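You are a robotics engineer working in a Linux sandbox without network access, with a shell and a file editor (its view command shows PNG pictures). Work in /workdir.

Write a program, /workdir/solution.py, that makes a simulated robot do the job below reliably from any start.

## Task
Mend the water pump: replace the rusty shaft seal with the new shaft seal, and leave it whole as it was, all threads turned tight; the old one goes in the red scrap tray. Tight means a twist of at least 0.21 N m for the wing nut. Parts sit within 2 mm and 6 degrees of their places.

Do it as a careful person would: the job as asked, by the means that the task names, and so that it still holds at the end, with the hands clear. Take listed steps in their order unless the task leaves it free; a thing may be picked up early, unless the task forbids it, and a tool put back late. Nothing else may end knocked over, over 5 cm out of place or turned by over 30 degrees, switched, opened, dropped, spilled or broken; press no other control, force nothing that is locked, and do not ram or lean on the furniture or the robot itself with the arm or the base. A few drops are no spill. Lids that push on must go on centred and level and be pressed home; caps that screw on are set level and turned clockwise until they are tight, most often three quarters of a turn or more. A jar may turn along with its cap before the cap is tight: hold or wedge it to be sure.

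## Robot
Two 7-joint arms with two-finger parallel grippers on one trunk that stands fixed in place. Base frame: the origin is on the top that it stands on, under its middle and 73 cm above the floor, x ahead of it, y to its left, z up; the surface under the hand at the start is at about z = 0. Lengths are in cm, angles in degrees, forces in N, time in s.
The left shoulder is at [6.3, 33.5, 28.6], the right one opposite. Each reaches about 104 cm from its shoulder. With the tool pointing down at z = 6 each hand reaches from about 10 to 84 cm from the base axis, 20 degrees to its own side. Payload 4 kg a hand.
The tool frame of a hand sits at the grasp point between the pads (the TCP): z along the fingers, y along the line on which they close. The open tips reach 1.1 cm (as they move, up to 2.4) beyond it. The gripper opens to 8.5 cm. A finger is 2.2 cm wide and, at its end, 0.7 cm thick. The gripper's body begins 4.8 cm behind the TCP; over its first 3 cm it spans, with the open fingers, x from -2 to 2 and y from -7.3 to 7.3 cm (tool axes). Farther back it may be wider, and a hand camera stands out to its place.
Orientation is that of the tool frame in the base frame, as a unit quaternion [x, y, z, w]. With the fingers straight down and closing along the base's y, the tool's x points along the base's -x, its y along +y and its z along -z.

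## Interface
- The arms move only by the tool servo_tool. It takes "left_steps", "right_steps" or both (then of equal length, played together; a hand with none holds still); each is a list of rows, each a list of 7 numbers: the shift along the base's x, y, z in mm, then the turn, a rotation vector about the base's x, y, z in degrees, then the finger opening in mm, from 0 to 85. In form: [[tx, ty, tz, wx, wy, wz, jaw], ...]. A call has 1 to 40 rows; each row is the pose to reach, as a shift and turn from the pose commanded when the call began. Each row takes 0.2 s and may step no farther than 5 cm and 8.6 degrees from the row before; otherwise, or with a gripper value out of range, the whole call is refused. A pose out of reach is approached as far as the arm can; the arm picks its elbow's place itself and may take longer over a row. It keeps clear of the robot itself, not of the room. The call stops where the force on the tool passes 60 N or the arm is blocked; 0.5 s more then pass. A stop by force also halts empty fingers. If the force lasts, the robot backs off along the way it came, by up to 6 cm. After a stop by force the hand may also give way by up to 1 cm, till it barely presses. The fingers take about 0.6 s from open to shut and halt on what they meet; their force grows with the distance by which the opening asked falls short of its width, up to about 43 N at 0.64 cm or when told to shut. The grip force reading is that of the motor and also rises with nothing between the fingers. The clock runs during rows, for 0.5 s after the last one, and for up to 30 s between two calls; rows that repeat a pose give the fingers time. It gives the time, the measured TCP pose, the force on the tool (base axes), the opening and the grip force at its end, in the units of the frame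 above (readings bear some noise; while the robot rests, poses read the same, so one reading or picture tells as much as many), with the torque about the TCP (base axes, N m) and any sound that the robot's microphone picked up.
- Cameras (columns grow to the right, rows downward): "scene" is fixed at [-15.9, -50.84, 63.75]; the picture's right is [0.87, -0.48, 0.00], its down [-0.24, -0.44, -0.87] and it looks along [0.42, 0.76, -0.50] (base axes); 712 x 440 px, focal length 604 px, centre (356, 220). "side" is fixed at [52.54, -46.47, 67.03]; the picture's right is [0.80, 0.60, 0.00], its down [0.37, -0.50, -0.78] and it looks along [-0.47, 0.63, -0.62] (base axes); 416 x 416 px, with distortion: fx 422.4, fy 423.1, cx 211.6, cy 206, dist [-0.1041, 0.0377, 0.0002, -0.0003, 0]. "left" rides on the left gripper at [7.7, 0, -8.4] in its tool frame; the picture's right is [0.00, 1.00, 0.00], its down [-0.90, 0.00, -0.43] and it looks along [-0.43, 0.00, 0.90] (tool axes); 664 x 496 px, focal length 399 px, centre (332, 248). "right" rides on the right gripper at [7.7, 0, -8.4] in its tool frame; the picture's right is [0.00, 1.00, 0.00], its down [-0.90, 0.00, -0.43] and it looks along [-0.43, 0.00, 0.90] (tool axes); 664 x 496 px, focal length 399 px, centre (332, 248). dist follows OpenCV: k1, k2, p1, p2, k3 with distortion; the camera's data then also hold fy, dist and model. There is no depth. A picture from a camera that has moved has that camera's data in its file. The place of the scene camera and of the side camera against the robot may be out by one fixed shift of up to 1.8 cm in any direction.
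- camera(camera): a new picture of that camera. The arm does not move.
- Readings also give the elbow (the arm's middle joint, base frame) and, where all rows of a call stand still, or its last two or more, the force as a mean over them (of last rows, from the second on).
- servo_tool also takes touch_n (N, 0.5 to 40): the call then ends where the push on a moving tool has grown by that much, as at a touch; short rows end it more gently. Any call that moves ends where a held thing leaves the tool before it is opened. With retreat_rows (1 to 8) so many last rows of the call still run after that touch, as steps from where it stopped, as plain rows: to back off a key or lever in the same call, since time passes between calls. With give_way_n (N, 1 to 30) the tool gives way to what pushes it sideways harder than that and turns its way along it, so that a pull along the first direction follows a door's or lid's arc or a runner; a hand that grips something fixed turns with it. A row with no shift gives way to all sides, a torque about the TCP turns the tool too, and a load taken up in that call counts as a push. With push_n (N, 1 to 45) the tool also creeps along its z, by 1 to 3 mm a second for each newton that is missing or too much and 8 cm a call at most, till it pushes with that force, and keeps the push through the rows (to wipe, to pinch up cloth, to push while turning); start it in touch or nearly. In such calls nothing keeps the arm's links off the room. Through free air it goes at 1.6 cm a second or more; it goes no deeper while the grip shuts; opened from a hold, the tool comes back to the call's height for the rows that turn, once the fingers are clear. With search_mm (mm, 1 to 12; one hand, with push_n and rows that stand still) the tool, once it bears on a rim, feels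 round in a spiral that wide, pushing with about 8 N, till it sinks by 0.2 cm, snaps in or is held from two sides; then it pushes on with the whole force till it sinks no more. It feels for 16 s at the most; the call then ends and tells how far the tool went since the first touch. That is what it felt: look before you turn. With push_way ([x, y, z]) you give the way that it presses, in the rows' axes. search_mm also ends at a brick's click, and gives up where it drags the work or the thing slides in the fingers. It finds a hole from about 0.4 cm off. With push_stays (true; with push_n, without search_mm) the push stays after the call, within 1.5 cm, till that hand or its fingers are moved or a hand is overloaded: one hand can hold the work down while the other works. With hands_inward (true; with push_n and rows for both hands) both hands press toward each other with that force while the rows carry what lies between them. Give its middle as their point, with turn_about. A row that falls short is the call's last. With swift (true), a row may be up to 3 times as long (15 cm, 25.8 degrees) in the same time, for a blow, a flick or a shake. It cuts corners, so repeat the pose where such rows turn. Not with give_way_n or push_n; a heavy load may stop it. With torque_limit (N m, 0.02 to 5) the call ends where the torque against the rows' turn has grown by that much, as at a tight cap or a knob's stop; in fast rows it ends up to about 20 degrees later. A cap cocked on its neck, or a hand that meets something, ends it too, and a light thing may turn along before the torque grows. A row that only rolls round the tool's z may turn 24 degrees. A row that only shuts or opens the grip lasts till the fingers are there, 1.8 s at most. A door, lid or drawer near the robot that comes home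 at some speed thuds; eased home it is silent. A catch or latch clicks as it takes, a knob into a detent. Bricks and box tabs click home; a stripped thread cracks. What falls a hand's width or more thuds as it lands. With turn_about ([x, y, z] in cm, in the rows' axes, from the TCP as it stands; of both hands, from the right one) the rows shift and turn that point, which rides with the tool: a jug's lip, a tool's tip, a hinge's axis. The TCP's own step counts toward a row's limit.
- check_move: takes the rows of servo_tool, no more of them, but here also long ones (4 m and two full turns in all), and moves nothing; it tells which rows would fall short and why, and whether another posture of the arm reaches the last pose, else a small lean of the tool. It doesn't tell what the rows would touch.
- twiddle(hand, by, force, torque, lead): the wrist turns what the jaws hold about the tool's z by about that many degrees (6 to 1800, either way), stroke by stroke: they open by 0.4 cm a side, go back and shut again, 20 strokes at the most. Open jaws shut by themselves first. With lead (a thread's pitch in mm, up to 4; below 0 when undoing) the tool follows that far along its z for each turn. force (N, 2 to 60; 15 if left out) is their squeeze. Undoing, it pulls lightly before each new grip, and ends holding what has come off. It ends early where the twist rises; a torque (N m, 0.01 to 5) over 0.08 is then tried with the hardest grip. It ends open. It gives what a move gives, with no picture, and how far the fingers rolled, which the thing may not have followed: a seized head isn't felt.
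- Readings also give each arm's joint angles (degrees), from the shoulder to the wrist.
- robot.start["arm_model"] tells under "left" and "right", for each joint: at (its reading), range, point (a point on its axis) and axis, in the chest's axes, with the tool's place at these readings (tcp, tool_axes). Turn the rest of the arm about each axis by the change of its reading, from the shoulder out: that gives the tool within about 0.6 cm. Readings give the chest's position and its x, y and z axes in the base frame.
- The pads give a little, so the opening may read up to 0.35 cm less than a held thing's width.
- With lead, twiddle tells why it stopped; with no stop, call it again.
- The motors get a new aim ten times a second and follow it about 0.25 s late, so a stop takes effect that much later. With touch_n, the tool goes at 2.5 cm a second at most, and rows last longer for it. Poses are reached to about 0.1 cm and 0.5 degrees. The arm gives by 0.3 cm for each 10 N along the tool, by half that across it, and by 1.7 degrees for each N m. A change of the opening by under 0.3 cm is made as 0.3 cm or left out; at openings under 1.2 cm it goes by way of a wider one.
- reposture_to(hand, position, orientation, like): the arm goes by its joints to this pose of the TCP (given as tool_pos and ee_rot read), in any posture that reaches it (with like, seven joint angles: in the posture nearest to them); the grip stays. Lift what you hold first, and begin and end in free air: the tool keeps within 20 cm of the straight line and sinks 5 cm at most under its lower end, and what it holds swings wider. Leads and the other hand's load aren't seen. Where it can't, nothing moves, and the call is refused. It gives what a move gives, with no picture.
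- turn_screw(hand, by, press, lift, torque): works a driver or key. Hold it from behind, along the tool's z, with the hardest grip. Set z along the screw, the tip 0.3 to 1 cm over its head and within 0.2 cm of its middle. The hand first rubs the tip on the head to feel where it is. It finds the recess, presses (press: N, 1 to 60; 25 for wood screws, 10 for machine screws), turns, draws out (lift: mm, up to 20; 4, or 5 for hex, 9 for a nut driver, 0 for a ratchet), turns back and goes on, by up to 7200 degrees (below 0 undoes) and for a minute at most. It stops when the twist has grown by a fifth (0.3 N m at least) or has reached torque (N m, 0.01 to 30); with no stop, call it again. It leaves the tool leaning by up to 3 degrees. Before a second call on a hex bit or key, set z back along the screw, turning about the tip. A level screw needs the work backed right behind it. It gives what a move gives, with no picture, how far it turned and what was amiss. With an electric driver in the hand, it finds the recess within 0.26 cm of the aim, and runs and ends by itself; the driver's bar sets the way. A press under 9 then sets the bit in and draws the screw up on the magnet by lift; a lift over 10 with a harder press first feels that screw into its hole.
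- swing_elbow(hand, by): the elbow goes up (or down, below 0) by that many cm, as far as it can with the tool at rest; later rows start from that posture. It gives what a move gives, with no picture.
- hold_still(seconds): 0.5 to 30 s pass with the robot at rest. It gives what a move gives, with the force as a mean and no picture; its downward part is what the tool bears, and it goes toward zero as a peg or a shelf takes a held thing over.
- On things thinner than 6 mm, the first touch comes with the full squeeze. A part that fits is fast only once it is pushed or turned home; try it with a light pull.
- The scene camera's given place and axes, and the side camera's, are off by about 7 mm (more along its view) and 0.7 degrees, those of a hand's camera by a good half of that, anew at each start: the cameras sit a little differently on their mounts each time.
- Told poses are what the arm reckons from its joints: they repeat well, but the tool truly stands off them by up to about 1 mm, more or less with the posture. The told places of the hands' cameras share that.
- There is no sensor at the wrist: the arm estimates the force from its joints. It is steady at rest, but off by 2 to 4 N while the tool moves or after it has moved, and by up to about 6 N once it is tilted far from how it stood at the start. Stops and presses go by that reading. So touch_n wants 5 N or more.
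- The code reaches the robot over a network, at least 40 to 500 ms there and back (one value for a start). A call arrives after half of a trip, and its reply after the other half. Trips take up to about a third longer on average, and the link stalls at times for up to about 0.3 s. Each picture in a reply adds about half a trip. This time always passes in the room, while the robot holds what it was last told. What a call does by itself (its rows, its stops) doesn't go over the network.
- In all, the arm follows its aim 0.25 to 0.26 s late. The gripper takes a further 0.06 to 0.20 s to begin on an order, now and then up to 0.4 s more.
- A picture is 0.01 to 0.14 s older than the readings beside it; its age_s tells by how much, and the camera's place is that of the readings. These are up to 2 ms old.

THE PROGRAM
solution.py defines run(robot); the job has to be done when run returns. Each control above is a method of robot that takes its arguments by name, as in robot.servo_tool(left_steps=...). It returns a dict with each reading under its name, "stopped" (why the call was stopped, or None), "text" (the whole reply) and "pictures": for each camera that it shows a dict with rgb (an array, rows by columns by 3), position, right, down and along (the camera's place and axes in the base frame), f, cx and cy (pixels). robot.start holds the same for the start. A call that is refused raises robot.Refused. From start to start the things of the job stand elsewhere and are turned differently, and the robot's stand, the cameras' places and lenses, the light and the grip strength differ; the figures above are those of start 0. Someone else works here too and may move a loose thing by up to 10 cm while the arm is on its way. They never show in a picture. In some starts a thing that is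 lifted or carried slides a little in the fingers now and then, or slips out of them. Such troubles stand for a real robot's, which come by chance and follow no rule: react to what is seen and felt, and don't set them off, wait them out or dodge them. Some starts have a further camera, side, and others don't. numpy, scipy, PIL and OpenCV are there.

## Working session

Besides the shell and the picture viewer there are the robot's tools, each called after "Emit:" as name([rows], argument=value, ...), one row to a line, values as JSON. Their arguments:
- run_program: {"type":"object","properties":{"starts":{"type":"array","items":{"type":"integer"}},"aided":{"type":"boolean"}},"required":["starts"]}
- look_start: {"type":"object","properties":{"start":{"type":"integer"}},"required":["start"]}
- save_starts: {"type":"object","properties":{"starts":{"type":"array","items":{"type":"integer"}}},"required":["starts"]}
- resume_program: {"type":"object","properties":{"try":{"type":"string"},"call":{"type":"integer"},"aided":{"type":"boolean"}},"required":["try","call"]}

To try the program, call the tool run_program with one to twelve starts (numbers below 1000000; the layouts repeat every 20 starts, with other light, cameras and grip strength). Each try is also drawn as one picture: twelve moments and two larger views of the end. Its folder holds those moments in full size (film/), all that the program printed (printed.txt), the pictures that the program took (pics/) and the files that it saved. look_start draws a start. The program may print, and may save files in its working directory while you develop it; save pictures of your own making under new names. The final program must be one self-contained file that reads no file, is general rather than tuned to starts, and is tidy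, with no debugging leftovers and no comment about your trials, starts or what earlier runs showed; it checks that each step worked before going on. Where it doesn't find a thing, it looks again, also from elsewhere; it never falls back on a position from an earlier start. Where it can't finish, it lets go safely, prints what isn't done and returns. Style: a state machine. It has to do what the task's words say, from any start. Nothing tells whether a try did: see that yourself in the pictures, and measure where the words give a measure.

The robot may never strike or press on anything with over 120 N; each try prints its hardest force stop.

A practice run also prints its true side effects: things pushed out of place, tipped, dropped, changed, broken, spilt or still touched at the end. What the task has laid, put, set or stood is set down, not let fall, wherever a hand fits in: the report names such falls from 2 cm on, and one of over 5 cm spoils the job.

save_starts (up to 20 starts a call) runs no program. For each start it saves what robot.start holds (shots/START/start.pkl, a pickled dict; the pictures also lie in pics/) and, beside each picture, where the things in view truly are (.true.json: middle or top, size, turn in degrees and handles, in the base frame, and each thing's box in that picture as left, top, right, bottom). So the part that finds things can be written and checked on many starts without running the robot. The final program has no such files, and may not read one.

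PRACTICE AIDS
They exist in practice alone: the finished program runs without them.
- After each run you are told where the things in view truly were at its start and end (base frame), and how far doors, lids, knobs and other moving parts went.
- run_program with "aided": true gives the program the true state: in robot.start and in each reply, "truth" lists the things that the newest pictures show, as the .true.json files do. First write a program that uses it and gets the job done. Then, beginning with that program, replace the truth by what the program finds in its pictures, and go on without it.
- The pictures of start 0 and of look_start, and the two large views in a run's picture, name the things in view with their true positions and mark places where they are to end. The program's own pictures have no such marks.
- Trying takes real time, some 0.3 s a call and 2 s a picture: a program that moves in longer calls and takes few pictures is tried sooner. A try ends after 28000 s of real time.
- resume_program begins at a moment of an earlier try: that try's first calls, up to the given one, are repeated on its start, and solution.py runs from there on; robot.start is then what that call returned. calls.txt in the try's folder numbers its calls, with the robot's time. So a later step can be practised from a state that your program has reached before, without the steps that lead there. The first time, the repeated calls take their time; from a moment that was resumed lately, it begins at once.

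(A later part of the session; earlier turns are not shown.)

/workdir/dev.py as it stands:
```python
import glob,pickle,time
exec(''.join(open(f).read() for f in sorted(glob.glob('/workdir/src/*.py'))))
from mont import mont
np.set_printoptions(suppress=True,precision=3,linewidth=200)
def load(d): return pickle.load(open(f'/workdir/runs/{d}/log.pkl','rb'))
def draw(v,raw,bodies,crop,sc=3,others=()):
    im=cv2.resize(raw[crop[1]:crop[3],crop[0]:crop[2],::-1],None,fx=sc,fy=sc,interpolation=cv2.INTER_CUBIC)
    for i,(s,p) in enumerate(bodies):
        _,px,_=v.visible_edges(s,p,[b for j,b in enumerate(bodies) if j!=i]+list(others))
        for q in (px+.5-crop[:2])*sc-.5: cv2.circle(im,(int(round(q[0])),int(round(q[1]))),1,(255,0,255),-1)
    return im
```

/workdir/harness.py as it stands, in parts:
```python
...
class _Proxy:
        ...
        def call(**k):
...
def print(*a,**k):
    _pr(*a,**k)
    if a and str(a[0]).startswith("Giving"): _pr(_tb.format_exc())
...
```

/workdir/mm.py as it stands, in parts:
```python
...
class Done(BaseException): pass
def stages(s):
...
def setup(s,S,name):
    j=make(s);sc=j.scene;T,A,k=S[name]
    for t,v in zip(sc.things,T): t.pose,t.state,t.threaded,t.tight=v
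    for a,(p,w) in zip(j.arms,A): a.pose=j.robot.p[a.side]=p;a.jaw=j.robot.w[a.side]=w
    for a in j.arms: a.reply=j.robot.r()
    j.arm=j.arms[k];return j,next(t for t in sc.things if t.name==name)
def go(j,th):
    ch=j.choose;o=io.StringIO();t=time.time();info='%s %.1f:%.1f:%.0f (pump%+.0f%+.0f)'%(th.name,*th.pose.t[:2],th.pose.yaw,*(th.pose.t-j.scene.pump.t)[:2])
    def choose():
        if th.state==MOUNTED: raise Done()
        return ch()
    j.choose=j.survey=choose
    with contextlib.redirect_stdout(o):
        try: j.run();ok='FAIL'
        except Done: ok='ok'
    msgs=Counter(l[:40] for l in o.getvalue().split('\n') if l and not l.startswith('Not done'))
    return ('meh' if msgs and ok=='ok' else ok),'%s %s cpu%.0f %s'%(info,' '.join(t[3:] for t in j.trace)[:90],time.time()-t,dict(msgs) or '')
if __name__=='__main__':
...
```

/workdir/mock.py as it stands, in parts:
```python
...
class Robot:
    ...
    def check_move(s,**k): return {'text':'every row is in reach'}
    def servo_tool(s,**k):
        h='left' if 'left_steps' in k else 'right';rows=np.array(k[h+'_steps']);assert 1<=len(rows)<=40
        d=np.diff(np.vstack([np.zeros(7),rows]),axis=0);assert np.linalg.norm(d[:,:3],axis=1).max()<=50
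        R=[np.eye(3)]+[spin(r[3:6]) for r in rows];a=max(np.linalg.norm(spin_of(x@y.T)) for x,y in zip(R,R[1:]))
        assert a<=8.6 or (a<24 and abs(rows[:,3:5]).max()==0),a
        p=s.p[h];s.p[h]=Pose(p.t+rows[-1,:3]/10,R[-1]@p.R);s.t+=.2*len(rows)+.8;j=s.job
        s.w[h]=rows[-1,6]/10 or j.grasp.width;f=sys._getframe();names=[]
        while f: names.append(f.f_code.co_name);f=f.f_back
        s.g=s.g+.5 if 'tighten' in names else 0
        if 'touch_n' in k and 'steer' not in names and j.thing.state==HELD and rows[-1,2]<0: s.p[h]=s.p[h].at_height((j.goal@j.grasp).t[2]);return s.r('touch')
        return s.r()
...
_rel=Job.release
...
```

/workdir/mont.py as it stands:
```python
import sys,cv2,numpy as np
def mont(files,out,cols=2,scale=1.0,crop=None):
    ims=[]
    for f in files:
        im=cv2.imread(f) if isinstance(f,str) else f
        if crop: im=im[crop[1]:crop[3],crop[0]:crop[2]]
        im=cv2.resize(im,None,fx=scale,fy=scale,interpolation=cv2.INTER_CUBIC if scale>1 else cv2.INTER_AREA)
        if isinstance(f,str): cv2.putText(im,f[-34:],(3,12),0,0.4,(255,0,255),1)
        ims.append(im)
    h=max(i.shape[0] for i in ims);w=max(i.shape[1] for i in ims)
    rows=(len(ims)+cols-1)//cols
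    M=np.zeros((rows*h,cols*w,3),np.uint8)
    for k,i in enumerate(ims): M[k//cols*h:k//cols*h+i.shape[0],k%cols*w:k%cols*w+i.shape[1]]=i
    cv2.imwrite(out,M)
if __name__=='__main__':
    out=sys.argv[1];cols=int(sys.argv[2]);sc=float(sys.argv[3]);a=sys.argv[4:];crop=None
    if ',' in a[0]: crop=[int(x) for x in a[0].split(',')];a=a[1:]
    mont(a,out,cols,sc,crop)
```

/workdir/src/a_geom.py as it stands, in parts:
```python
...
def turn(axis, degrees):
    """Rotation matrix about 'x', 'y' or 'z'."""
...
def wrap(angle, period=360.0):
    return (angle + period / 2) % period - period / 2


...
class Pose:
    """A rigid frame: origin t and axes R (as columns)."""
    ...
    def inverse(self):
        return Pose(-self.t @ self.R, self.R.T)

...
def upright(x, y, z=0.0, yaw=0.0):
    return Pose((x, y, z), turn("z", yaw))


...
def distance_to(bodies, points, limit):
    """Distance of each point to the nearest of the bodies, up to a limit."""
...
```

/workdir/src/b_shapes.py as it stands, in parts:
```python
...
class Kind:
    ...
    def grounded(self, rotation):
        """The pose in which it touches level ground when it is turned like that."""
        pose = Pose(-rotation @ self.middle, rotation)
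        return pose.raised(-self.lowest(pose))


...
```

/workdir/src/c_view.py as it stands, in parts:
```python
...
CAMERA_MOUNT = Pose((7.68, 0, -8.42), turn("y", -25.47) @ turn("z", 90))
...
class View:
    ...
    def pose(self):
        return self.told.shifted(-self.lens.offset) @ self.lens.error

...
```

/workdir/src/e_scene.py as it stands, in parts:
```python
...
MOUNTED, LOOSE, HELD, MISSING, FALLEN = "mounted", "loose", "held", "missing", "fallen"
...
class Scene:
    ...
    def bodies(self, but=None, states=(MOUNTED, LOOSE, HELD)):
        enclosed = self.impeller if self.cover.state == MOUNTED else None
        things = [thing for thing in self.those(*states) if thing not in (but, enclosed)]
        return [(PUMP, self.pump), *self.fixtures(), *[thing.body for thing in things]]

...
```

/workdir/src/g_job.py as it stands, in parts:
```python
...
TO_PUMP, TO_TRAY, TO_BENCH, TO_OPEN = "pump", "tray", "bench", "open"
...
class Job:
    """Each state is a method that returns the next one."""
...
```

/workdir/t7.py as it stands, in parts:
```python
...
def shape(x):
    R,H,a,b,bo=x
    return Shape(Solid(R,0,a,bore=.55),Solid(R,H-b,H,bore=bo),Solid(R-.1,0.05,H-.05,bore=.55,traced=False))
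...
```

View /workdir/runs/032_start438119/film.png

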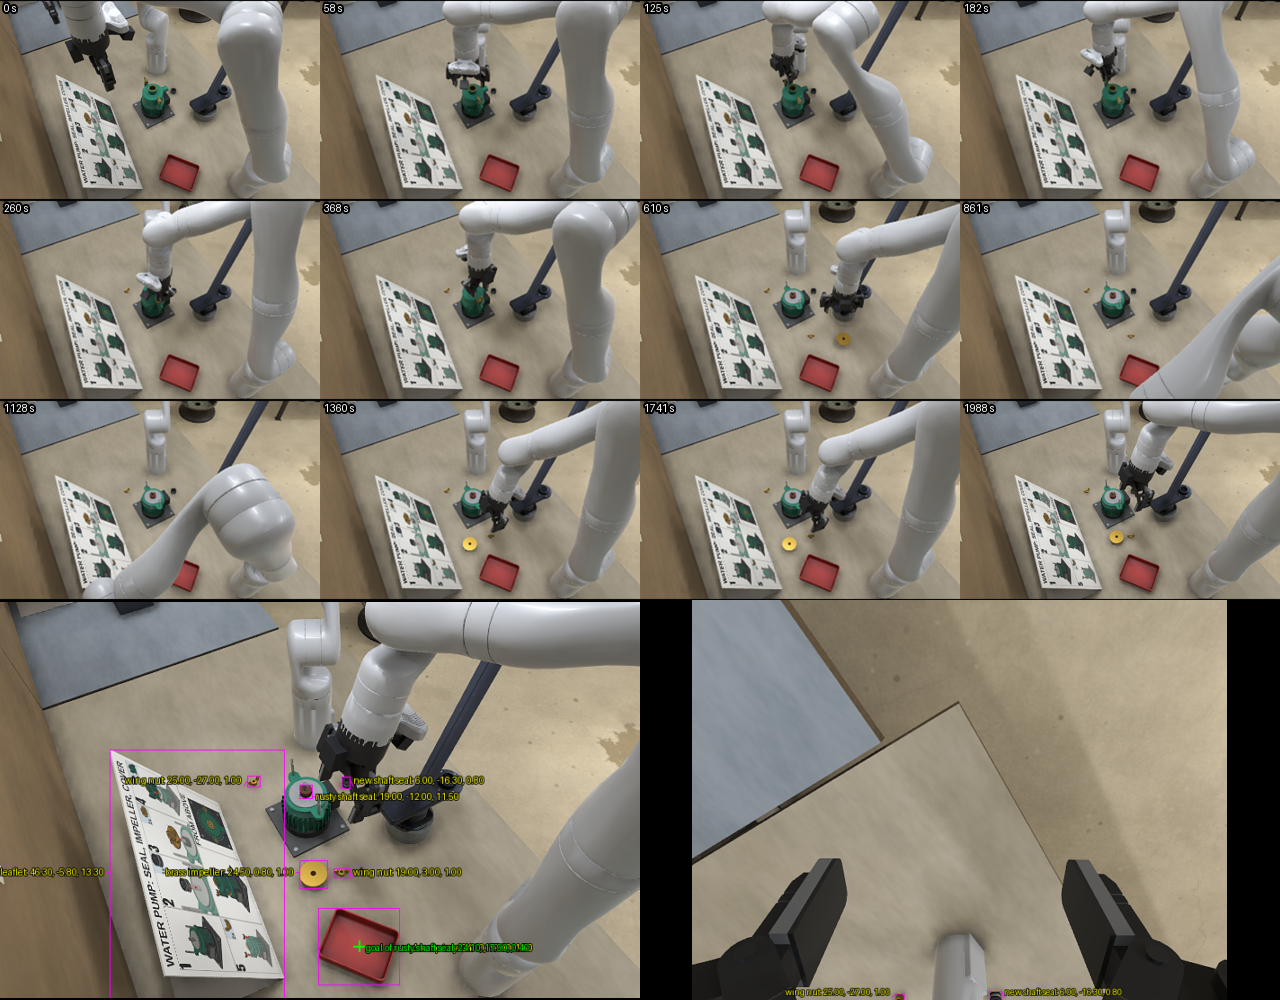

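```bash
cd /workdir; sed -n '150,600p' runs/032_start438119/calls.txt | cut -c1-70 | awk '{printf "%s | ", $0} END {print ""}' | sed 's/servo_tool/s/g; s/camera/CAM/g; s/  */ /g' | cut -c1-9000
```

```text
150 452.7 s s | 151 454.2 s s | 152 456.2 s s | 153 457.4 s s | 154 459.0 s s | 155 460.0 s s | 156 461.2 s s | 157 462.7 s s | 158 462.8 s CAM | 159 465.8 s s | 160 467.7 s s | 161 467.9 s CAM | 162 472.2 s s | 163 473.0 s s | 164 473.2 s CAM | 165 478.1 s s | 166 479.3 s reposture_to | 167 479.4 s CAM | 168 510.7 s s | 169 514.8 s s | 170 517.1 s reposture_to | 171 517.2 s CAM | 172 548.3 s s | 173 550.4 s s | 174 551.8 s reposture_to | 175 551.9 s CAM | 176 553.5 s s | 177 556.3 s s | 178 558.2 s s | 179 559.5 s s | 180 559.6 s CAM | 181 578.2 s s | 182 579.5 s reposture_to | 183 582.9 s s | 184 584.8 s reposture_to | 185 585.6 s s | 186 585.7 s CAM | 187 591.5 s s | 188 592.8 s s | 189 594.2 s s | 190 594.3 s CAM | 191 596.1 s s | 192 598.2 s s | 193 598.4 s CAM | 194 602.2 s s | 195 603.4 s reposture_to | 196 603.5 s CAM | 197 608.3 s s | 198 609.6 s reposture_to | 199 609.7 s CAM | 200 641.0 s s | 201 645.3 s s | 202 647.0 s reposture_to | 203 648.2 s s | 204 648.4 s CAM | 205 649.9 s s | 206 652.7 s s | 207 654.1 s s | 208 655.4 s s | 209 655.5 s CAM | 210 666.9 s s | 211 668.6 s reposture_to | 212 671.9 s s | 213 674.1 s reposture_to | 214 676.1 s s | 215 676.2 s CAM | 216 682.8 s s | 217 684.0 s s | 218 685.5 s s | 219 685.6 s CAM | 220 690.1 s s | 221 694.6 s s | 222 698.1 s s | 223 698.2 s CAM | 224 704.5 s s | 225 706.0 s reposture_to | 226 706.1 s CAM | 227 711.8 s s | 228 713.3 s reposture_to | 229 717.9 s s | 230 719.5 s reposture_to | 231 723.9 s s | 232 725.4 s reposture_to | 233 725.5 s CAM | 234 757.0 s s | 235 761.5 s s | 236 762.8 s reposture_to |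 237 765.0 s s | 238 768.4 s s | 239 769.8 s reposture_to | 240 773.0 s s | 241 774.2 s reposture_to | 242 777.6 s s | 243 778.6 s reposture_to | 244 782.0 s s | 245 783.0 s reposture_to | 246 786.5 s s | 247 788.0 s reposture_to | 248 788.1 s CAM | 249 818.2 s s | 250 821.3 s s | 251 822.5 s reposture_to | 252 822.6 s CAM | 253 823.9 s s | 254 826.7 s s | 255 828.4 s s | 256 829.7 s s | 257 829.9 s CAM | 258 844.2 s reposture_to | 259 854.7 s s | 260 856.7 s reposture_to | 261 861.4 s s | 262 862.6 s reposture_to | 263 864.9 s s | 264 866.3 s reposture_to | 265 868.7 s s | 266 869.8 s reposture_to | 267 874.3 s s | 268 876.8 s reposture_to | 269 878.2 s s | 270 878.4 s CAM | 271 884.3 s s | 272 885.7 s s | 273 887.2 s s | 274 887.3 s CAM | 275 889.5 s s | 276 892.4 s s | 277 892.5 s CAM | 278 897.4 s s | 279 898.5 s reposture_to | 280 898.8 s CAM | 281 901.7 s reposture_to | 282 905.2 s s | 283 906.3 s reposture_to | 284 906.5 s CAM | 285 937.8 s s | 286 941.2 s s | 287 942.2 s reposture_to | 288 945.3 s s | 289 946.5 s reposture_to | 290 946.6 s CAM | 291 948.1 s s | 292 951.0 s s | 293 952.7 s s | 294 953.9 s s | 295 954.1 s CAM | 296 967.5 s s | 297 968.6 s reposture_to | 298 972.1 s s | 299 973.6 s reposture_to | 300 977.1 s s | 301 978.6 s reposture_to | 302 981.7 s s | 303 984.1 s reposture_to | 304 984.2 s CAM | 305 990.3 s s | 306 991.6 s s | 307 993.0 s s | 308 993.1 s CAM | 309 995.6 s s | 310 999.4 s s | 311 1001.0 s reposture_to | 312 1001.1 s CAM | 313 1005.2 s s | 314 1006.4 s reposture_to | 315 1006.5 s CAM | 316 1009.4 s reposture_to | 317 1014.1 s s | 318 1018.6 s s | 319 1019.9 s reposture_to | 320 1024.4 s s | 321 1026.2 s reposture_to | 322 1026.3 s CAM | 323 1032.1 s s | 324 1032.2 s CAM | 325 1038.0 s s | 326 1038.1 s CAM | 327 1069.4 s s | 328 1074.4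 s s | 329 1077.0 s s | 330 1079.8 s s | 331 1082.5 s s | 332 1083.9 s reposture_to | 333 1088.5 s s | 334 1089.6 s reposture_to | 335 1096.9 s s | 336 1097.0 s CAM | 337 1098.6 s s | 338 1101.5 s s | 339 1103.4 s s | 340 1104.6 s s | 341 1104.7 s CAM | 342 1128.3 s s | 343 1129.3 s s | 344 1130.5 s s | 345 1131.9 s s | 346 1132.0 s CAM | 347 1137.3 s s | 348 1138.6 s s | 349 1138.7 s CAM | 350 1142.5 s s | 351 1145.4 s s | 352 1146.4 s reposture_to | 353 1146.5 s CAM | 354 1151.4 s s | 355 1152.8 s reposture_to | 356 1156.6 s s | 357 1158.0 s reposture_to | 358 1161.8 s s | 359 1163.2 s reposture_to | 360 1167.0 s s | 361 1168.5 s reposture_to | 362 1169.3 s s | 363 1169.5 s CAM | 364 1201.0 s s | 365 1206.3 s s | 366 1207.8 s reposture_to | 367 1211.8 s s | 368 1213.1 s reposture_to | 369 1216.2 s s | 370 1217.2 s reposture_to | 371 1220.2 s s | 372 1221.2 s reposture_to | 373 1223.6 s s | 374 1224.7 s reposture_to | 375 1229.3 s s | 376 1230.4 s reposture_to | 377 1240.3 s s | 378 1242.7 s reposture_to | 379 1242.8 s CAM | 380 1244.3 s s | 381 1247.2 s s | 382 1248.9 s s | 383 1250.1 s s | 384 1250.2 s CAM | 385 1267.5 s reposture_to | 386 1278.2 s s | 387 1280.4 s reposture_to | 388 1283.0 s s | 389 1284.3 s reposture_to | 390 1286.2 s s | 391 1289.7 s s | 392 1291.6 s reposture_to | 393 1294.8 s s | 394 1296.5 s reposture_to | 395 1298.5 s s | 396 1298.6 s CAM | 397 1305.1 s s | 398 1306.3 s s | 399 1307.8 s s | 400 1307.9 s CAM | 401 1310.3 s s | 402 1311.2 s reposture_to | 403 1313.9 s s | 404 1314.0 s CAM | 405 1319.1 s s | 406 1320.3 s reposture_to | 407 1320.4 s CAM | 408 1323.5 s reposture_to | 409 1327.0 s s | 410 1328.2 s reposture_to | 411 1328.3 s CAM | 412 1359.6 s s | 413 1363.3 s s | 414 1364.8 s reposture_to | 415 1368.5 s s | 416 1370.4 s reposture_to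 | 417 1373.8 s s | 418 1375.7 s reposture_to | 419 1376.6 s s | 420 1377.7 s reposture_to | 421 1377.8 s CAM | 422 1408.9 s s | 423 1412.2 s s | 424 1413.8 s reposture_to | 425 1416.8 s s | 426 1418.8 s reposture_to | 427 1419.6 s s | 428 1419.9 s CAM | 429 1422.3 s s | 430 1425.1 s s | 431 1427.1 s s | 432 1428.3 s s | 433 1428.4 s CAM | 434 1449.0 s s | 435 1450.0 s reposture_to | 436 1453.8 s s | 437 1457.2 s s | 438 1459.1 s reposture_to | 439 1459.2 s CAM | 440 1465.9 s s | 441 1467.1 s s | 442 1468.5 s s | 443 1468.7 s CAM | 444 1472.8 s s | 445 1477.2 s s | 446 1478.8 s reposture_to | 447 1482.9 s s | 448 1485.1 s reposture_to | 449 1485.2 s CAM | 450 1490.0 s s | 451 1491.1 s reposture_to | 452 1491.2 s CAM | 453 1493.8 s reposture_to | 454 1498.2 s s | 455 1502.4 s s | 456 1503.6 s reposture_to | 457 1507.8 s s | 458 1509.1 s reposture_to | 459 1513.2 s s | 460 1514.5 s reposture_to | 461 1514.6 s CAM | 462 1521.6 s s | 463 1521.8 s CAM | 464 1553.2 s s | 465 1556.3 s s | 466 1559.0 s s | 467 1563.6 s s | 468 1564.9 s reposture_to | 469 1569.6 s s | 470 1570.8 s reposture_to | 471 1578.0 s s | 472 1579.3 s reposture_to | 473 1579.4 s CAM | 474 1603.6 s s | 475 1610.3 s s | 476 1611.6 s reposture_to | 477 1615.5 s s | 478 1619.3 s s | 479 1620.4 s reposture_to | 480 1624.2 s s | 481 1625.3 s reposture_to | 482 1629.0 s s | 483 1635.3 s s | 484 1635.4 s CAM | 485 1636.8 s s | 486 1639.7 s s | 487 1641.4 s s | 488 1642.6 s s | 489 1642.7 s CAM | 490 1666.9 s s | 491 1667.9 s reposture_to | 492 1675.9 s s | 493 1678.3 s s | 494 1679.5 s reposture_to | 495 1680.9 s s | 496 1681.9 s reposture_to | 497 1682.0 s CAM | 498 1687.7 s s | 499 1688.9 s s | 500 1690.3 s s | 501 1690.4 s CAM | 502 1692.6 s s | 503 1695.7 s s | 504 1695.8 s CAM | 505 1700.7 s s | 506 1701.8 s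 reposture_to | 507 1701.9 s CAM | 508 1704.7 s reposture_to | 509 1708.1 s s | 510 1709.2 s reposture_to | 511 1709.4 s CAM | 512 1740.8 s s | 513 1744.6 s s | 514 1746.0 s reposture_to | 515 1749.7 s s | 516 1751.6 s reposture_to | 517 1755.0 s s | 518 1757.1 s reposture_to | 519 1757.9 s s | 520 1759.1 s reposture_to | 521 1759.2 s CAM | 522 1790.3 s s | 523 1793.7 s s | 524 1795.3 s reposture_to | 525 1798.3 s s | 526 1800.3 s reposture_to | 527 1801.1 s s | 528 1801.2 s CAM | 529 1803.2 s s | 530 1806.0 s s | 531 1807.9 s s | 532 1809.1 s s | 533 1809.2 s CAM | 534 1827.4 s s | 535 1829.4 s reposture_to | 536 1832.8 s s | 537 1834.5 s reposture_to | 538 1835.4 s s | 539 1835.5 s CAM | 540 1842.0 s s | 541 1843.2 s s | 542 1844.7 s s | 543 1844.8 s CAM | 544 1848.8 s s | 545 1850.2 s reposture_to | 546 1852.7 s s | 547 1852.9 s CAM | 548 1859.1 s s | 549 1859.2 s CAM | 550 1863.5 s s | 551 1865.0 s reposture_to | 552 1865.1 s CAM | 553 1896.4 s s | 554 1900.0 s s | 555 1901.2 s reposture_to | 556 1902.4 s s | 557 1902.5 s CAM | 558 1904.0 s s | 559 1906.9 s s | 560 1908.6 s s | 561 1909.9 s s | 562 1910.0 s CAM | 563 1916.9 s s | 564 1918.6 s reposture_to | 565 1921.7 s s | 566 1922.7 s s | 567 1924.1 s s | 568 1925.6 s s | 569 1925.7 s CAM | 570 1928.9 s s | 571 1930.7 s reposture_to | 572 1933.2 s s | 573 1933.3 s CAM | 574 1938.2 s s | 575 1939.2 s reposture_to | 576 1939.3 s CAM | 577 1942.7 s reposture_to | 578 1946.2 s s | 579 1947.2 s reposture_to | 580 1947.4 s CAM | 581 1978.5 s s | 582 1983.1 s s | 583 1987.7 s s | 
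```

```bash
cd /workdir && python3 - <<'E'
import glob,os,json,numpy as np
from mont import mont
F=sorted(glob.glob('runs/032_start438119/pics/*_left.png'),key=lambda f:int(os.path.basename(f).split('_')[0]))
print([os.path.basename(f)[:3] for f in F])
N=[175,180,186,190,204,209,215,219,252,257,270,274,290,295,304,308,336,341,346,349]
G=[f'runs/032_start438119/pics/{n}_left.png' for n in N]
print([os.path.exists(g) for g in G])
mont([g for g in G if os.path.exists(g)],'v/m.png',4,0.5)
print(open(G[0].replace('.png','.json')).read())
E
```

```text
['000', '004', '011', '015', '019', '023', '029', '076', '082', '091', '096', '099', '138', '144', '154', '158', '161', '173', '177', '183', '194', '197', '200', '203', '208', '213', '218', '225', '229', '232', '235', '239', '245', '250', '256', '261', '265', '268', '276', '292', '297', '302', '316', '320', '323', '326', '330', '337', '342', '351', '356', '360', '363', '370', '372', '374', '385', '390', '396', '399', '403', '413', '430', '435', '448', '452', '456', '459', '463', '474', '481', '486', '493', '497', '503', '506', '515', '517', '528', '540', '545', '553', '557', '560', '563', '567', '578', '585', '590', '597', '601', '605', '607', '610', '615', '620', '627', '632', '635', '639']
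[False, False, False, False, False, False, False, False, False, False, False, False, False, False, False, False, False, False, False, False]Traceback (most recent call last):
  File "<stdin>", line 8, in <module>
  File "/workdir/mont.py", line 10, in mont
    h=max(i.shape[0] for i in ims);w=max(i.shape[1] for i in ims)
ValueError: max() iterable argument is empty
```

```bash
cd /workdir && cat > pc.py <<'E'
"""pc.py run cols scale call...: montage of the program's pictures by their call number"""
import sys,glob,os,json,numpy as np
from mont import mont
def pics(run):
    F=[f for f in sorted(glob.glob(f'runs/{run}/pics/*.png'),key=lambda f:int(os.path.basename(f).split('_')[0])) if '/000_' not in f]
    C=[int(l.split()[0]) for l in open(f'runs/{run}/calls.txt') if 'camera' in l]
    assert len(F)==len(C),(len(F),len(C))
    return dict(zip(C,F))
if __name__=='__main__':
    P=pics(sys.argv[1]);mont([P[int(i)] for i in sys.argv[4:]],'v/m.png',int(sys.argv[2]),float(sys.argv[3]))
E
python3 pc.py 032_start438119 4 0.5 175 180 186 190 204 209 215 219 252 257 270 274 290 295 304 308 336 341 346 349; cat runs/032_start438119/pics/194_left.json
```

```text
{"position": [22.24, -0.23, 33.96], "right": [0.9943, 0.1068, -0.0013], "down": [0.0969, -0.8965, 0.4324], "along": [0.045, -0.4301, -0.9017], "f": 398.8, "cx": 332.0, "cy": 248.0, "age_s": 0.022}
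```

View /workdir/v/m.png

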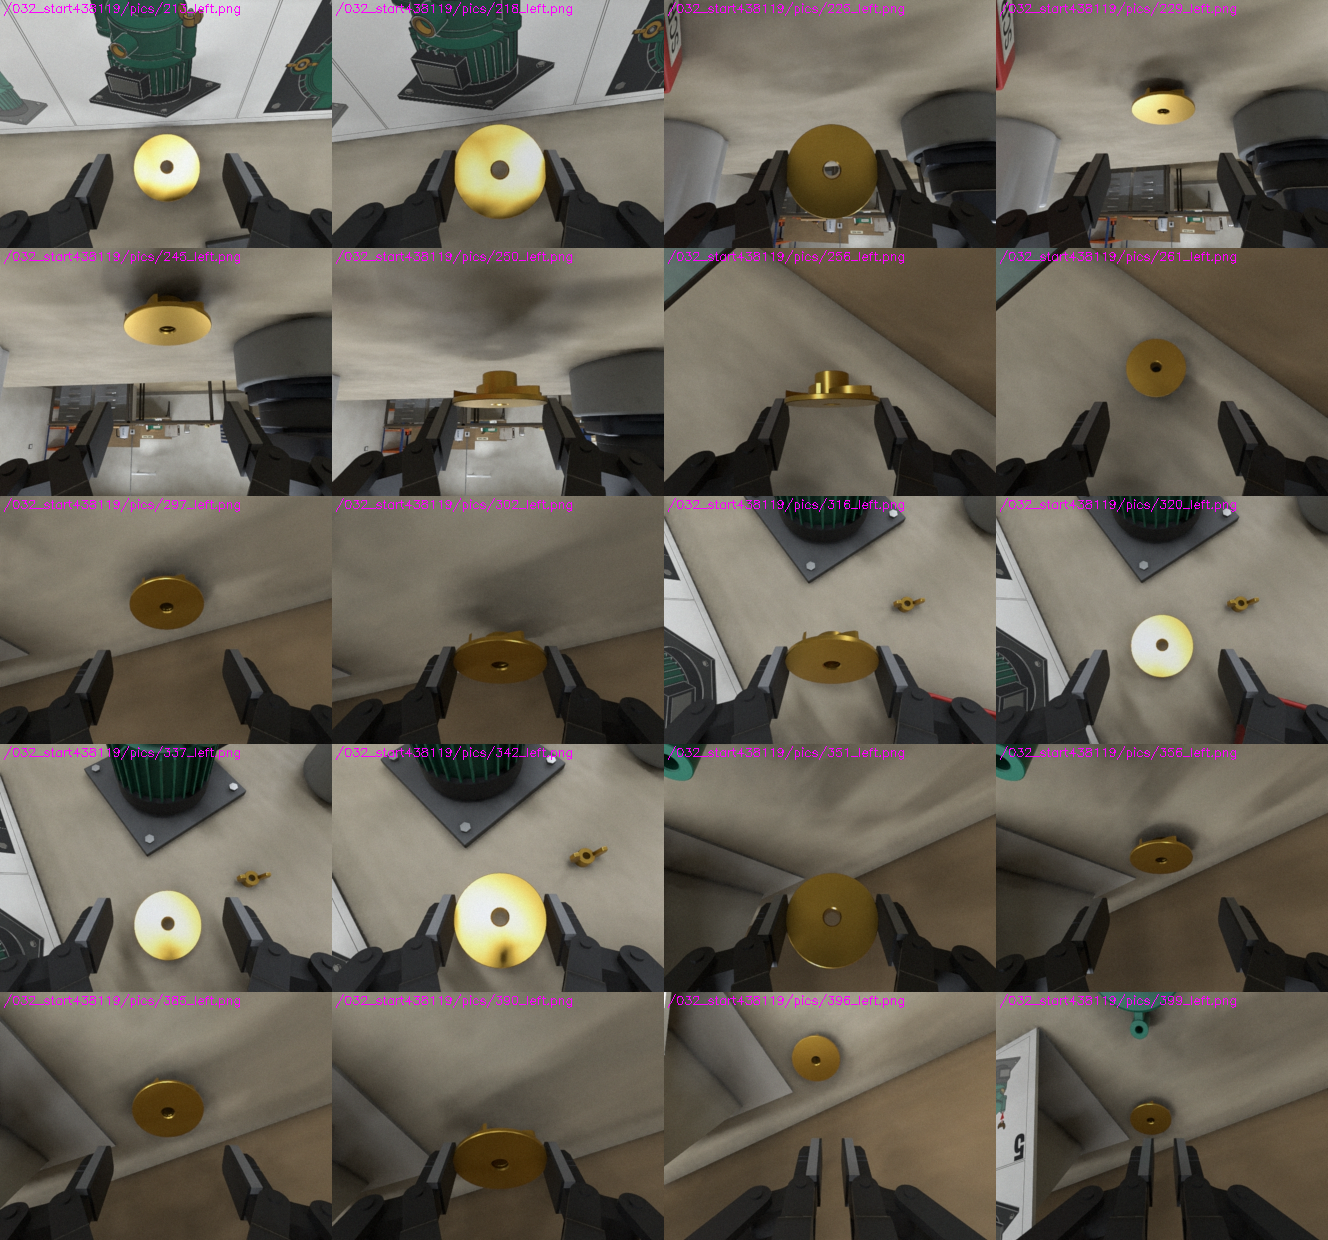

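```bash
cd /workdir && cat ml.py && python3 - <<'E'
from pc import *
from dev import *
P=pics('032_start438119')
for c,f in P.items():
    if c<160: continue
    d=json.load(open(f.replace('.png','.json')));cam=Pose(d['position'],np.array([d['right'],d['down'],d['along']]).T);t=cam@CAMERA_MOUNT.inverse()
    tilt=np.degrees(np.arcsin(t.R[2,0]))
    if t.t[2]<14: print(c,f[-9:-4],'(%.1f %.1f %.1f) y%.0f tilt%.0f'%(*t.t,wrap(t.yaw),tilt),end=' | ')
E
cat x_drop.py; python3 drops.py 2>&1 | head -5; cat drops.py
```

```text
"""ml.py a:b [wide]: random layouts, kinematic test"""
from mock import *
import io,contextlib
def fresh(seed,wide):
    g=np.random.default_rng(seed);j=make(0);sc=j.scene
    sc.place_pump(upright(g.choice([14,19,24,29,34,39] if wide else [19,24,29]),g.choice([13,8,3,-2,-7,-12,-17,-22,-27] if wide else [-2,-7,-12,-17])))
    p=sc.pump.t;sc.leaflet=upright(p[0]+g.uniform(10,21),p[1]+g.uniform(-13,13),0,g.uniform(-18,18))
    sc.new_seal.state=MISSING
    for th,gap in ((sc.tray,2),(sc.new_seal,.3)):
        while 1:
            a=g.uniform(0,6.28);d=(g.uniform(-15,11),g.uniform(17,31)) if th is sc.tray else g.uniform(9.5,20)*np.array([np.cos(a),np.sin(a)])
            th.pose=upright(*(p[:2]+d),0,g.uniform(0,360))
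            if d[0]<11 and th.pose.t[0]>3 and distance_to(sc.bodies(th),th.pose(th.kind.shape.points),9).min()>gap and distance_to(sc.fixtures(),th.pose(th.kind.shape.points),9).min()>1.0 and distance_to(sc.fixtures()[:3],th.pose(th.kind.shape.points),9).min()>4.5: break
        th.state=LOOSE
    for a in j.arms: a.lens.calibrated=False
    j.arm=j.main_arm=j.planner.handiest_arm();j.arm.lens.calibrated=True
    return j
if __name__=='__main__':
    a,b=map(int,sys.argv[1].split(':'))
    for s in range(a,b):
        j=fresh(s,len(sys.argv)>2);sc=j.scene;t=time.time();p=sc.pump.t
        info='%d %s %s seal%s leaf%s'%(s,j.arm.side[0],p[:2],(sc.new_seal.pose.t-p)[:2].round(),(sc.leaflet.t-p)[:2].round())
        f=io.StringIO()
        with contextlib.redirect_stdout(f): j.run()
        o=[l for l in f.getvalue().split('\n') if l and 'twist' not in l and 'Not done' not in l]
        print(info,'OK' if o==['The pump is mended.'] else str(o[:2]+o[2:][-1:]),len(j.trace),'cpu%.0f'%(time.time()-t),flush=True)
171 _left (32.6 -2.3 7.9) y157 tilt25 | 175 _left (32.5 -2.5 8.0) y171 tilt35 | 180 _left (32.5 -2.5 5.2) y167 tilt35 | 186 _left (12.4 9.6 8.6) y160 tilt-40 | 190 _left (12.4 9.6 8.8) y160 tilt-40 | 204 _left (8.8 11.1 8.4) y172 tilt-50 | 209 _left (8.9 11.1 5.6) y172 tilt-50 | 215 _left (52.3 29.8 8.6) y-141 tilt39 | 219 _left (52.3 29.8 8.6) y-141 tilt40 | 248 _left (55.8 34.0 7.9) y-30 tilt-30 | 252 _left (55.8 34.0 7.9) y-26 tilt-25 | 257 _left (55.8 34.0 5.2) y-26 tilt-25 | 270 _left (29.7 4.2 8.8) y54 tilt39 | 274 _left (29.8 4.1 8.7) y54 tilt39 | 290 _left (28.5 2.4 7.9) y55 tilt45 | 295 _left (28.6 2.4 5.1) y47 tilt45 | 304 _left (52.9 25.2 8.6) y-50 tilt-37 | 308 _left (52.9 25.3 8.7) y-50 tilt-37 | 336 _left (55.4 22.1 7.8) y-30 tilt-15 | 341 _left (55.5 22.1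 5.0) y-30 tilt-15 | 379 _left (54.6 20.6 7.9) y-38 tilt-25 | 384 _left (54.6 20.6 5.1) y-38 tilt-25 | 396 _left (29.8 3.9 9.1) y43 tilt39 | 400 _left (29.8 3.9 8.9) y43 tilt39 | 421 _left (28.3 1.7 7.9) y-85 tilt60 | 428 _left (28.4 1.6 8.0) y99 tilt-50 | 433 _left (28.3 1.8 5.3) y97 tilt-50 | 439 _left (52.6 25.5 9.6) y128 tilt36 | 443 _left (52.5 25.6 8.7) y128 tilt36 | 473 _left (55.7 22.7 7.8) y-18 tilt-15 | 484 _left (56.1 22.5 7.9) y4 tilt-15 | 489 _left (56.2 22.5 5.1) y4 tilt-15 | 497 _left (29.6 4.0 8.6) y54 tilt39 | 501 _left (29.6 4.0 8.3) y55 tilt39 | 521 _left (28.5 1.6 7.9) y-83 tilt60 | 528 _left (28.6 1.5 8.0) y101 tilt-50 | 533 _left (28.5 1.7 5.3) y101 tilt-50 | 539 _left (11.4 9.5 8.6) y-22 tilt31 | 543 _left (11.4 9.5 8.5) y-22 tilt31 | 557 _left (7.7 11.3 8.1) y-179 tilt-45 | 562 _left (7.8 11.3 5.3) y-176 tilt-45 | 569 _left (30.3 4.3 13.8) y46 tilt35 | # practice drops: opens the gripper on the way; skips the threading to save time
def hook(j):
    g=np.random.default_rng(int(abs(j.arms[0].pose.t[0])*1000+abs(j.arms[1].pose.t[1])*100)+SEED);drops=Counter()
    steer=Planner.steer
    def st(p,a,tools,load):
        import sys
        f=sys._getframe(2)
        if f.f_code.co_name=='carry' and len(tools)>1 and j.sure_hold and j.thing.state==HELD:
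            key=(j.thing.name,j.scene.old_seal.state==MOUNTED)
            drops[key]+=1
            if drops[key]<=NDROP and g.random()<PDROP.get(j.thing.name.split()[-1],0):
                n=g.choice([1,len(tools),g.integers(1,len(tools)+1)],p=[.25,.2,.55]);tools=[a.pose]*2+tools if n==1 else tools;steer(p,a,tools[:n],load);w=a.load_width;a.load_width=0
                print('DROP',j.thing.name,_fp(a.pose))
                a.jaw=a.width+g.uniform(.3,1.5)
                a.follow(line(a.pose,tools[min(n,len(tools)-1)],3.2)+[tools[min(n,len(tools)-1)]]*2,checked=False);a.set_jaw(0);a.load_width=w;a.check_load();tools=tools[n:] or tools[-1:]
        return steer(p,a,tools,load)
    Planner.steer=st
    def start_thread(j):
        j.thing.threaded=j.thing.tight=True;return j.choose
    if SKIP: Job.start_thread=start_thread
CFG['hook']=hook;SEED=0;NDROP=1;SKIP=True;PDROP=dict(nut=.6,cover=.4,impeller=.5,seal=.9)
import sys,re,glob,os
num=lambda s:[float(x) for x in re.findall(r'-?\d+\.?\d*',s)]
for d in sorted(sum((glob.glob(f'/workdir/runs/{a}') for a in sys.argv[1:]),[]),key=lambda d:num(d)):
    T=[l.strip() for l in open(d+'/printed.txt').read().split('\n') if l];o='';on=False
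    for l in T:
        l=l.replace(' wing nut',' nut')
        if l.startswith('DROP'): a=num(l);o+='\n  DROP %s(%.0f,%.0f,%.0f) '%(l[5:].split('(')[0],*a[:3]);on=l[5:].split(' (')[0]
        elif not on: 
            if l.startswith('Giving'): o+='\n  '+l
        elif l.startswith('[search]'): o+='S'+l.split()[1]+' '
        elif ' relocate ' in l:
            if 'fallen' in l or 'missing' in l: o+='no '
            else: a=num(l.split('(')[1]);o+='@(%.0f,%.0f,%.1f l%.0f s%.2f%s) '%(*a[:3],a[4],a[5],' ERR%.1f tl%.0f'%(max(map(abs,a[6:9])),a[10]) if len(a)>10 and (max(map(abs,a[6:9]))>.6 or abs(a[10]-a[4])>12) else '')
        elif l.startswith('[approach]'):
            if on in l: o+='a'
            else: o+=' => next';on=False
        elif l.startswith('[take]'): a=num(l.split('(')[1]);o+='T%s(%s %s t%.0f w%.1f) '%(l.split()[1],l.split()[4][0],l.split(' (')[0].split()[-1],180-a[4],a[5]-1.3)
        elif l.startswith('[carry]'): o+='c%s '%l.split()[-1]
        elif l.startswith('[recover]'): o+='R%s '%l.split()[-1]
        elif l.startswith('[set_down]'): o+='D(t%.0f) '%(180-num(l.split('(')[1])[4])
        elif l.startswith('[mount]'): o+='M '
        elif ' hold ' in l: o+='h%s(l%.0f/%s) '%(l.split()[2][0],num(l.split('(')[1])[4],l.split('tl')[-1] if 'tl' in l else '')
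        elif re.match(r'\w+: ',l) and 'lost what' not in l: o+='!'+l[:40]+' '
        elif l.startswith('Giving'): o+=l
    print(os.path.basename(d),o.replace('Rw0.00 ','').replace('take: the fingers did not get the','miss'))
```

```bash
cd /workdir && python3 drops.py '027_*' '028_*' '030_*' '02[1-4]_*' | grep -E 'impeller.*l1[3-8][0-9] s' | cut -c1-330; cat > mu.py <<'E'
"""mu.py a:b [name] | s:x:y : the impeller (or other part) lies upside down; kinematic test of turning it over"""
from mm import *
import mock
TIP=dict(impeller=76,cover=55,nut=42,seal=58)
def down(th,x,y,yaw): return upright(x,y,0,yaw)@th.kind.grounded(turn('x',180))
def rel(j,p,st):
    t=j.goal@j.grasp;th=j.thing
    j.trace.append('   %s%s[%.0f>%.0f l%.0f @%.0f,%.0f]'%(j.arm.side[0],j.target[0],j.t0,np.degrees(np.arcsin(t.R[2,0])),j.goal.lean,*j.goal.t[:2]))
    if j.target!=TO_PUMP and j.goal.lean>TIP[th.name.split()[-1]]: p=down(th,*(j.goal.t[:2]+2.5*j.goal.R[:2,2]),np.random.uniform(0,360))
    mock._rel(j,p,LOOSE if st==FALLEN else st)
    if th is j.watch and not th.astray: raise Done()
Job.release=rel
_take=Job.take
def take(j): j.t0=np.degrees(np.arcsin((j.thing.pose@j.grasp).R[2,0]));return _take(j)
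Job.take=take
if __name__=='__main__':
  name=os.environ.get('TH','impeller')
  for arg in sys.argv[1:]:
    a=arg.split(':');np.random.seed(0)
    if len(a)>2:
        s=int(a[0]);j,th=setup(s,stages(s),name);j.watch=th;th.pose=down(th,float(a[1]),float(a[2]),10);print(s,*go(j,th),len(j.trace),flush=True);continue
    for seed in range(int(a[0]),int(a[1])):
        s=seed%20;S=stages(s);g=np.random.default_rng(seed)
        for i in range(2):
            j,th=setup(s,S,name);sc=j.scene;j.watch=th
            while 1:
                an=g.uniform(0,6.28);th.pose=down(th,*(sc.pump.t[:2]+g.uniform(10,22)*np.array([np.cos(an),np.sin(an)])),g.uniform(0,360))
                if distance_to(sc.bodies(th),th.pose(th.kind.shape.corners),2).min()>1 and th.pose.t[0]>3: break
            print(s,*go(j,th),len(j.trace),flush=True)
E
(timeout 550 python3 mu.py 19:32.5:-2.5 > /tmp/u0 2>&1 &);(timeout 550 python3 mu.py 19:28.4:1.6 19:8.8:11.1 > /tmp/u1 2>&1 &); for i in $(seq 55); do sleep 10; pgrep -f mu.py >/dev/null || break; done; cat /tmp/u0 /tmp/u1
```

```text
  DROP impeller (24,-17,20) S#283 @(24,-17,13.8 l170 s0.74 ERR1.6 tl11) aT#298(l bench t65 w5.8) hF(l168/11) cw5.63 hF(l63/116) D(t50) S#314 @(39,-6,1.9 l179 s0.91) aT#328(l bench t50 w5.8) hF(l179/179) cw5.70 hT(l63/62) D(t68) S#342 @(38,-7,-0.0 l0 s0.74) aT#356(l pump t0 w2.2) cw2.05 hT(l0/0) M  => next
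  DROP impeller (33,-4,18) S#339 @(33,-6,1.8 l179 s0.89) aT#354(l open t10 w5.8) hF(l175/179) cw5.68 hT(l126/126) D(t45) S#368 @(46,26,1.9 l179 s0.90) aT#385(l bench t50 w5.8) hF(l179/180) cw5.75 hT(l63/62) D(t68) S#399 @(37,27,-0.0 l0 s0.74) aT#414(l pump t0 w2.2) cw2.21 hT(l0/0) M  => next
  DROP impeller (24,-7,23) S#368 @(24,-7,12.4 l179 s0.79 ERR1.8 tl0) aT#380(l bench t50 w5.8) !take: the impeller does not come off Rw5.75 aT#391(l bench t50 w5.8) !take: the impeller does not come off Rw5.80 aT#403(l bench t50 w5.8) !take: the impeller does not come off Rw5.71 aT#414(l bench t50 w5.7) !take: the impeller does n
  DROP impeller (27,-13,23) S#329 @(55,-25,1.9 l179 s0.83) aT#385(l bench t50 w5.8) hF(l180/180) cw5.72 cw5.72 S#395 @(56,-27,1.9 l179 s0.85) aT#439(l bench t65 w5.8) S#447 @(56,-27,1.9 l179 s0.85) aT#497(l bench t50 w5.8) hF(l179/180) cw5.76 cw5.76 hT(l100/100) D(t32) S#514 @(23,8,1.9 l179 s0.92) aT#531(l open t50 w5.8) hF(l179
  DROP impeller (21,-16,27) S#286 @(29,-18,1.8 l179 s0.92) aT#303(l open t5 w5.8) hF(l148/179) cw5.78 hT(l99/131) D(t54) S#318 @(45,13,1.9 l179 s0.90) aaT#345(l bench t50 w5.8) hF(l179/180) cw5.59 hT(l63/63) D(t68) S#359 @(40,14,-0.0 l0 s0.71) aT#373(l pump t0 w2.3) cw2.05 hT(l0/0) M  => next
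  DROP impeller (25,-10,23) S#219 @(37,-5,1.9 l178 s0.92) aT#235(l open t25 w5.8) hF(l179/179) cw5.71 hT(l108/108) D(t47) S#250 @(29,12,1.9 l179 s0.87) aT#264(l bench t50 w5.8) hF(l179/180) cw5.68 hT(l63/64) D(t66) S#280 @(31,5,-0.0 l0 s0.71) aT#295(l pump t0 w2.2) cw2.15 hT(l0/0) M  => next
  DROP impeller (28,-4,23) S#253 @(26,8,1.8 l179 s0.87) aT#268(l bench t50 w5.8) hF(l179/180) cw5.68 hT(l63/62) D(t68) S#284 @(39,34,-0.0 l0 s0.73) aT#301(l pump t0 w2.2) cw2.04 hT(l0/0) M  => next
  DROP impeller (36,-7,32) S#179 @(25,-11,2.6 l178 s0.89) aaT#211(l open t40 w5.8) hF(l176/179) cw5.72 hT(l99/97) D(t43) S#227 @(49,10,1.9 l179 s0.88) aT#242(l bench t50 w5.8) hF(l180/180) cw5.68 S#259 @(44,28,-0.0 l0 s0.73)  => next
  DROP impeller (25,-10,20) S#249 @(14,9,1.9 l178 s0.91) aT#268(l bench t50 w5.8) hU(l178/179) cw5.60 hT(l65/65) D(t65) S#284 @(40,10,-0.0 l0 s0.72) aT#296(l pump t0 w2.3) cw2.16 hT(l0/0) M  => next
Traceback (most recent call last):
  File "/workdir/mu.py", line 21, in <module>
    s=int(a[0]);j,th=setup(s,stages(s),name);j.watch=th;th.pose=down(th,float(a[1]),float(a[2]),10);print(s,*go(j,th),len(j.trace),flush=True);continue
                     ~~~~~^^^^^^^^^^^^^^^^^^
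  File "/workdir/mm.py", line 16, in setup
    j=make(s);sc=j.scene;T,A,k=S[name]
                               ~^^^^^^
KeyError: 'impeller'
Traceback (most recent call last):
  File "/workdir/mu.py", line 21, in <module>
    s=int(a[0]);j,th=setup(s,stages(s),name);j.watch=th;th.pose=down(th,float(a[1]),float(a[2]),10);print(s,*go(j,th),len(j.trace),flush=True);continue
                     ~~~~~^^^^^^^^^^^^^^^^^^
  File "/workdir/mm.py", line 16, in setup
    j=make(s);sc=j.scene;T,A,k=S[name]
                               ~^^^^^^
KeyError: 'impeller'
```

```bash
cd /workdir && sed -i 's/^Job.release=rel/Job.release=rel;Job.watch=None/' mu.py && sed -i "s/for t in j.trace)\[:90\]/for t in j.trace)[:130]/" mm.py && (timeout 570 python3 mu.py 19:32.5:-2.5 0:10 > /tmp/u0 2>&1 &);(cd /workdir; timeout 570 python3 mu.py 19:28.4:1.6 19:8.8:11.1 10:20 > /tmp/u1 2>&1 &); for i in $(seq 56); do sleep 10; pgrep -f mu.py >/dev/null || break; done; cat /tmp/u0 /tmp/u1 | sed 's/impeller //'
```

```text
19 ok 32.5:-2.5:-170 (pump+14+10) lo[-50>49 l81 @24,-36] lb[65>-52 l63 @31,0] cpu44  2
0 ok 9.3:-18.6:16 (pump-15-12) lb[-50>67 l63 @9,-19] cpu25  1
0 ok 13.0:-16.7:-181 (pump-11-10) lo[-45>45 l90 @28,-31] lb[65>-52 l63 @28,-31] cpu110  2
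1 ok 37.0:-11.4:-28 (pump+13-4) lb[-50>67 l63 @9,-19] cpu27  1
1 ok 31.0:-20.2:18 (pump+7-13) lb[-50>67 l63 @31,-29] cpu27  1
2 ok 12.6:-4.6:-28 (pump-16+7) lb[-50>67 l63 @13,-1] cpu20  1
2 ok 14.5:-28.0:66 (pump-15-16) lb[-50>67 l63 @14,-1] cpu21  1
3 ok 40.0:4.6:-252 (pump+11+7) lb[-50>67 l63 @27,-25] cpu26  1
3 ok 17.2:-0.4:84 (pump-12+2) lo[20>-43 l117 @23,-20] lb[-50>67 l63 @22,-20] cpu80  2
4 ok 4.0:-12.6:-8 (pump-20-6) lb[65>-52 l63 @31,-28] cpu24  1
4 ok 31.6:8.5:74 (pump+8+16) lb[-50>67 l63 @9,-19] cpu25  1
5 ok 30.6:-30.5:6 (pump+7-19) lb[-50>67 l63 @10,-5] cpu23  1
19 ok 28.4:1.6:-170 (pump+9+14) lb[-50>67 l63 @31,-35] cpu24  1
19 ok 8.8:11.1:-170 (pump-10+23) lb[65>-52 l63 @31,0] cpu9  1
10 ok 38.6:6.0:-131 (pump+10+13) lb[-50>67 l63 @37,-28] cpu25  1
10 ok 21.4:-25.6:-27 (pump-8-19) lb[-50>67 l63 @33,14] cpu28  1
11 ok 40.1:-0.4:37 (pump+11+12) lb[-50>67 l63 @26,-28] cpu28  1
11 ok 40.6:-9.9:-206 (pump+12+2) lb[-50>67 l63 @26,-28] cpu28  1
12 ok 30.1:-4.2:-97 (pump+6+13) lo[-50>49 l81 @38,10] lb[-50>67 l63 @33,-30] cpu91  2
12 ok 34.3:-27.8:-101 (pump+10-11) lo[50>-40 l90 @38,10] lb[-50>67 l63 @33,-31] cpu110  2
13 ok 37.3:-27.3:-248 (pump+13-15) lo[-40>50 l90 @26,-35] lb[65>-52 l63 @38,12] cpu89  2
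```

```bash
cd /workdir && sed -n 1,40p replay.py | cut -c1-220; ls runs | grep -E 'start(19|39|79|99)$'
```

```text
"""replay.py run [run...]: runs the present source on a recorded log, as long as the calls agree"""
import os;os.environ['OMP_NUM_THREADS']=os.environ['OPENBLAS_NUM_THREADS']='1'
import sys,pickle,glob,time,build
from mont import mont
exec(build.dev_source());CFG['offline']=True
class Replay:
    class Refused(Exception): pass
    def __init__(s,d,n=0):
        s.d=pickle.load(open(f'/workdir/runs/{d}/log.pkl','rb'));s.log=s.d['log'];s.n=n
        s.files=[f for f in sorted(glob.glob(f'/workdir/runs/{d}/pics/*.png'),key=lambda f:int(os.path.basename(f).split('_')[0])) if '/000_' not in f]
        s.start=next((r for k,a,r in s.log[:n][::-1] if k not in('camera','check_move') and isinstance(r,dict)),s.d['start'])
    def __getattr__(s,name):
        def call(**k):
            if s.n>=len(s.log) or s.log[s.n][0]!=name: print('replay ends at',s.n,name);raise _Stop()
            r=s.log[s.n][2];s.n+=1
            if isinstance(r,str): raise s.Refused(r)
            if name=='camera':
                s.file=s.files[sum(l[0]=='camera' for l in s.log[:s.n])-1];s.raw=r['pictures'][k['camera']]['rgb']=cv2.imread(s.file)[...,::-1]
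            return r
        return call
def at(d,n):
    """job at the snapshot n"""
    r=Replay(d,n);name,pic,b=r.d['snaps'][n];_S['n']=n;_S['pic']=pic;j=_undump(b,_Proxy(r));j.rep=r;return j,name
def next_view(j,skip=0):
    r=j.rep
    for _ in range(skip+1):
        while r.log[r.n][0]!='camera':
            if isinstance(r.log[r.n][2],dict) and r.log[r.n][0]!='check_move':
                for a in j.arms: a.reply=r.log[r.n][2]
            r.n+=1
        v=[a for a in j.arms if a.side==r.log[r.n][1]['camera']][0].look()
    v.raw=r.raw;v.file=r.file;return v
def draw(v,bodies,others=(),sc=3,half=70):
    c=v.project(bodies[0][1].t).astype(int);x0,y0=np.clip(c-half,0,v.size-2*half)
    im=cv2.resize(v.raw[y0:y0+2*half,x0:x0+2*half,::-1],None,fx=sc,fy=sc,interpolation=cv2.INTER_CUBIC)
    for q in (v.visible_edges(bodies,list(others))[1]+.5-(x0,y0))*sc-.5: cv2.circle(im,(int(round(q[0])),int(round(q[1]))),1,(255,0,255),-1)
    return im
__all__=[k for k in globals() if not k.startswith('__')]
if __name__=='__main__':
    for d in sys.argv[1:]:
017_start19
020_start39
025_start79
026_start99
027_start19
030_start19
```

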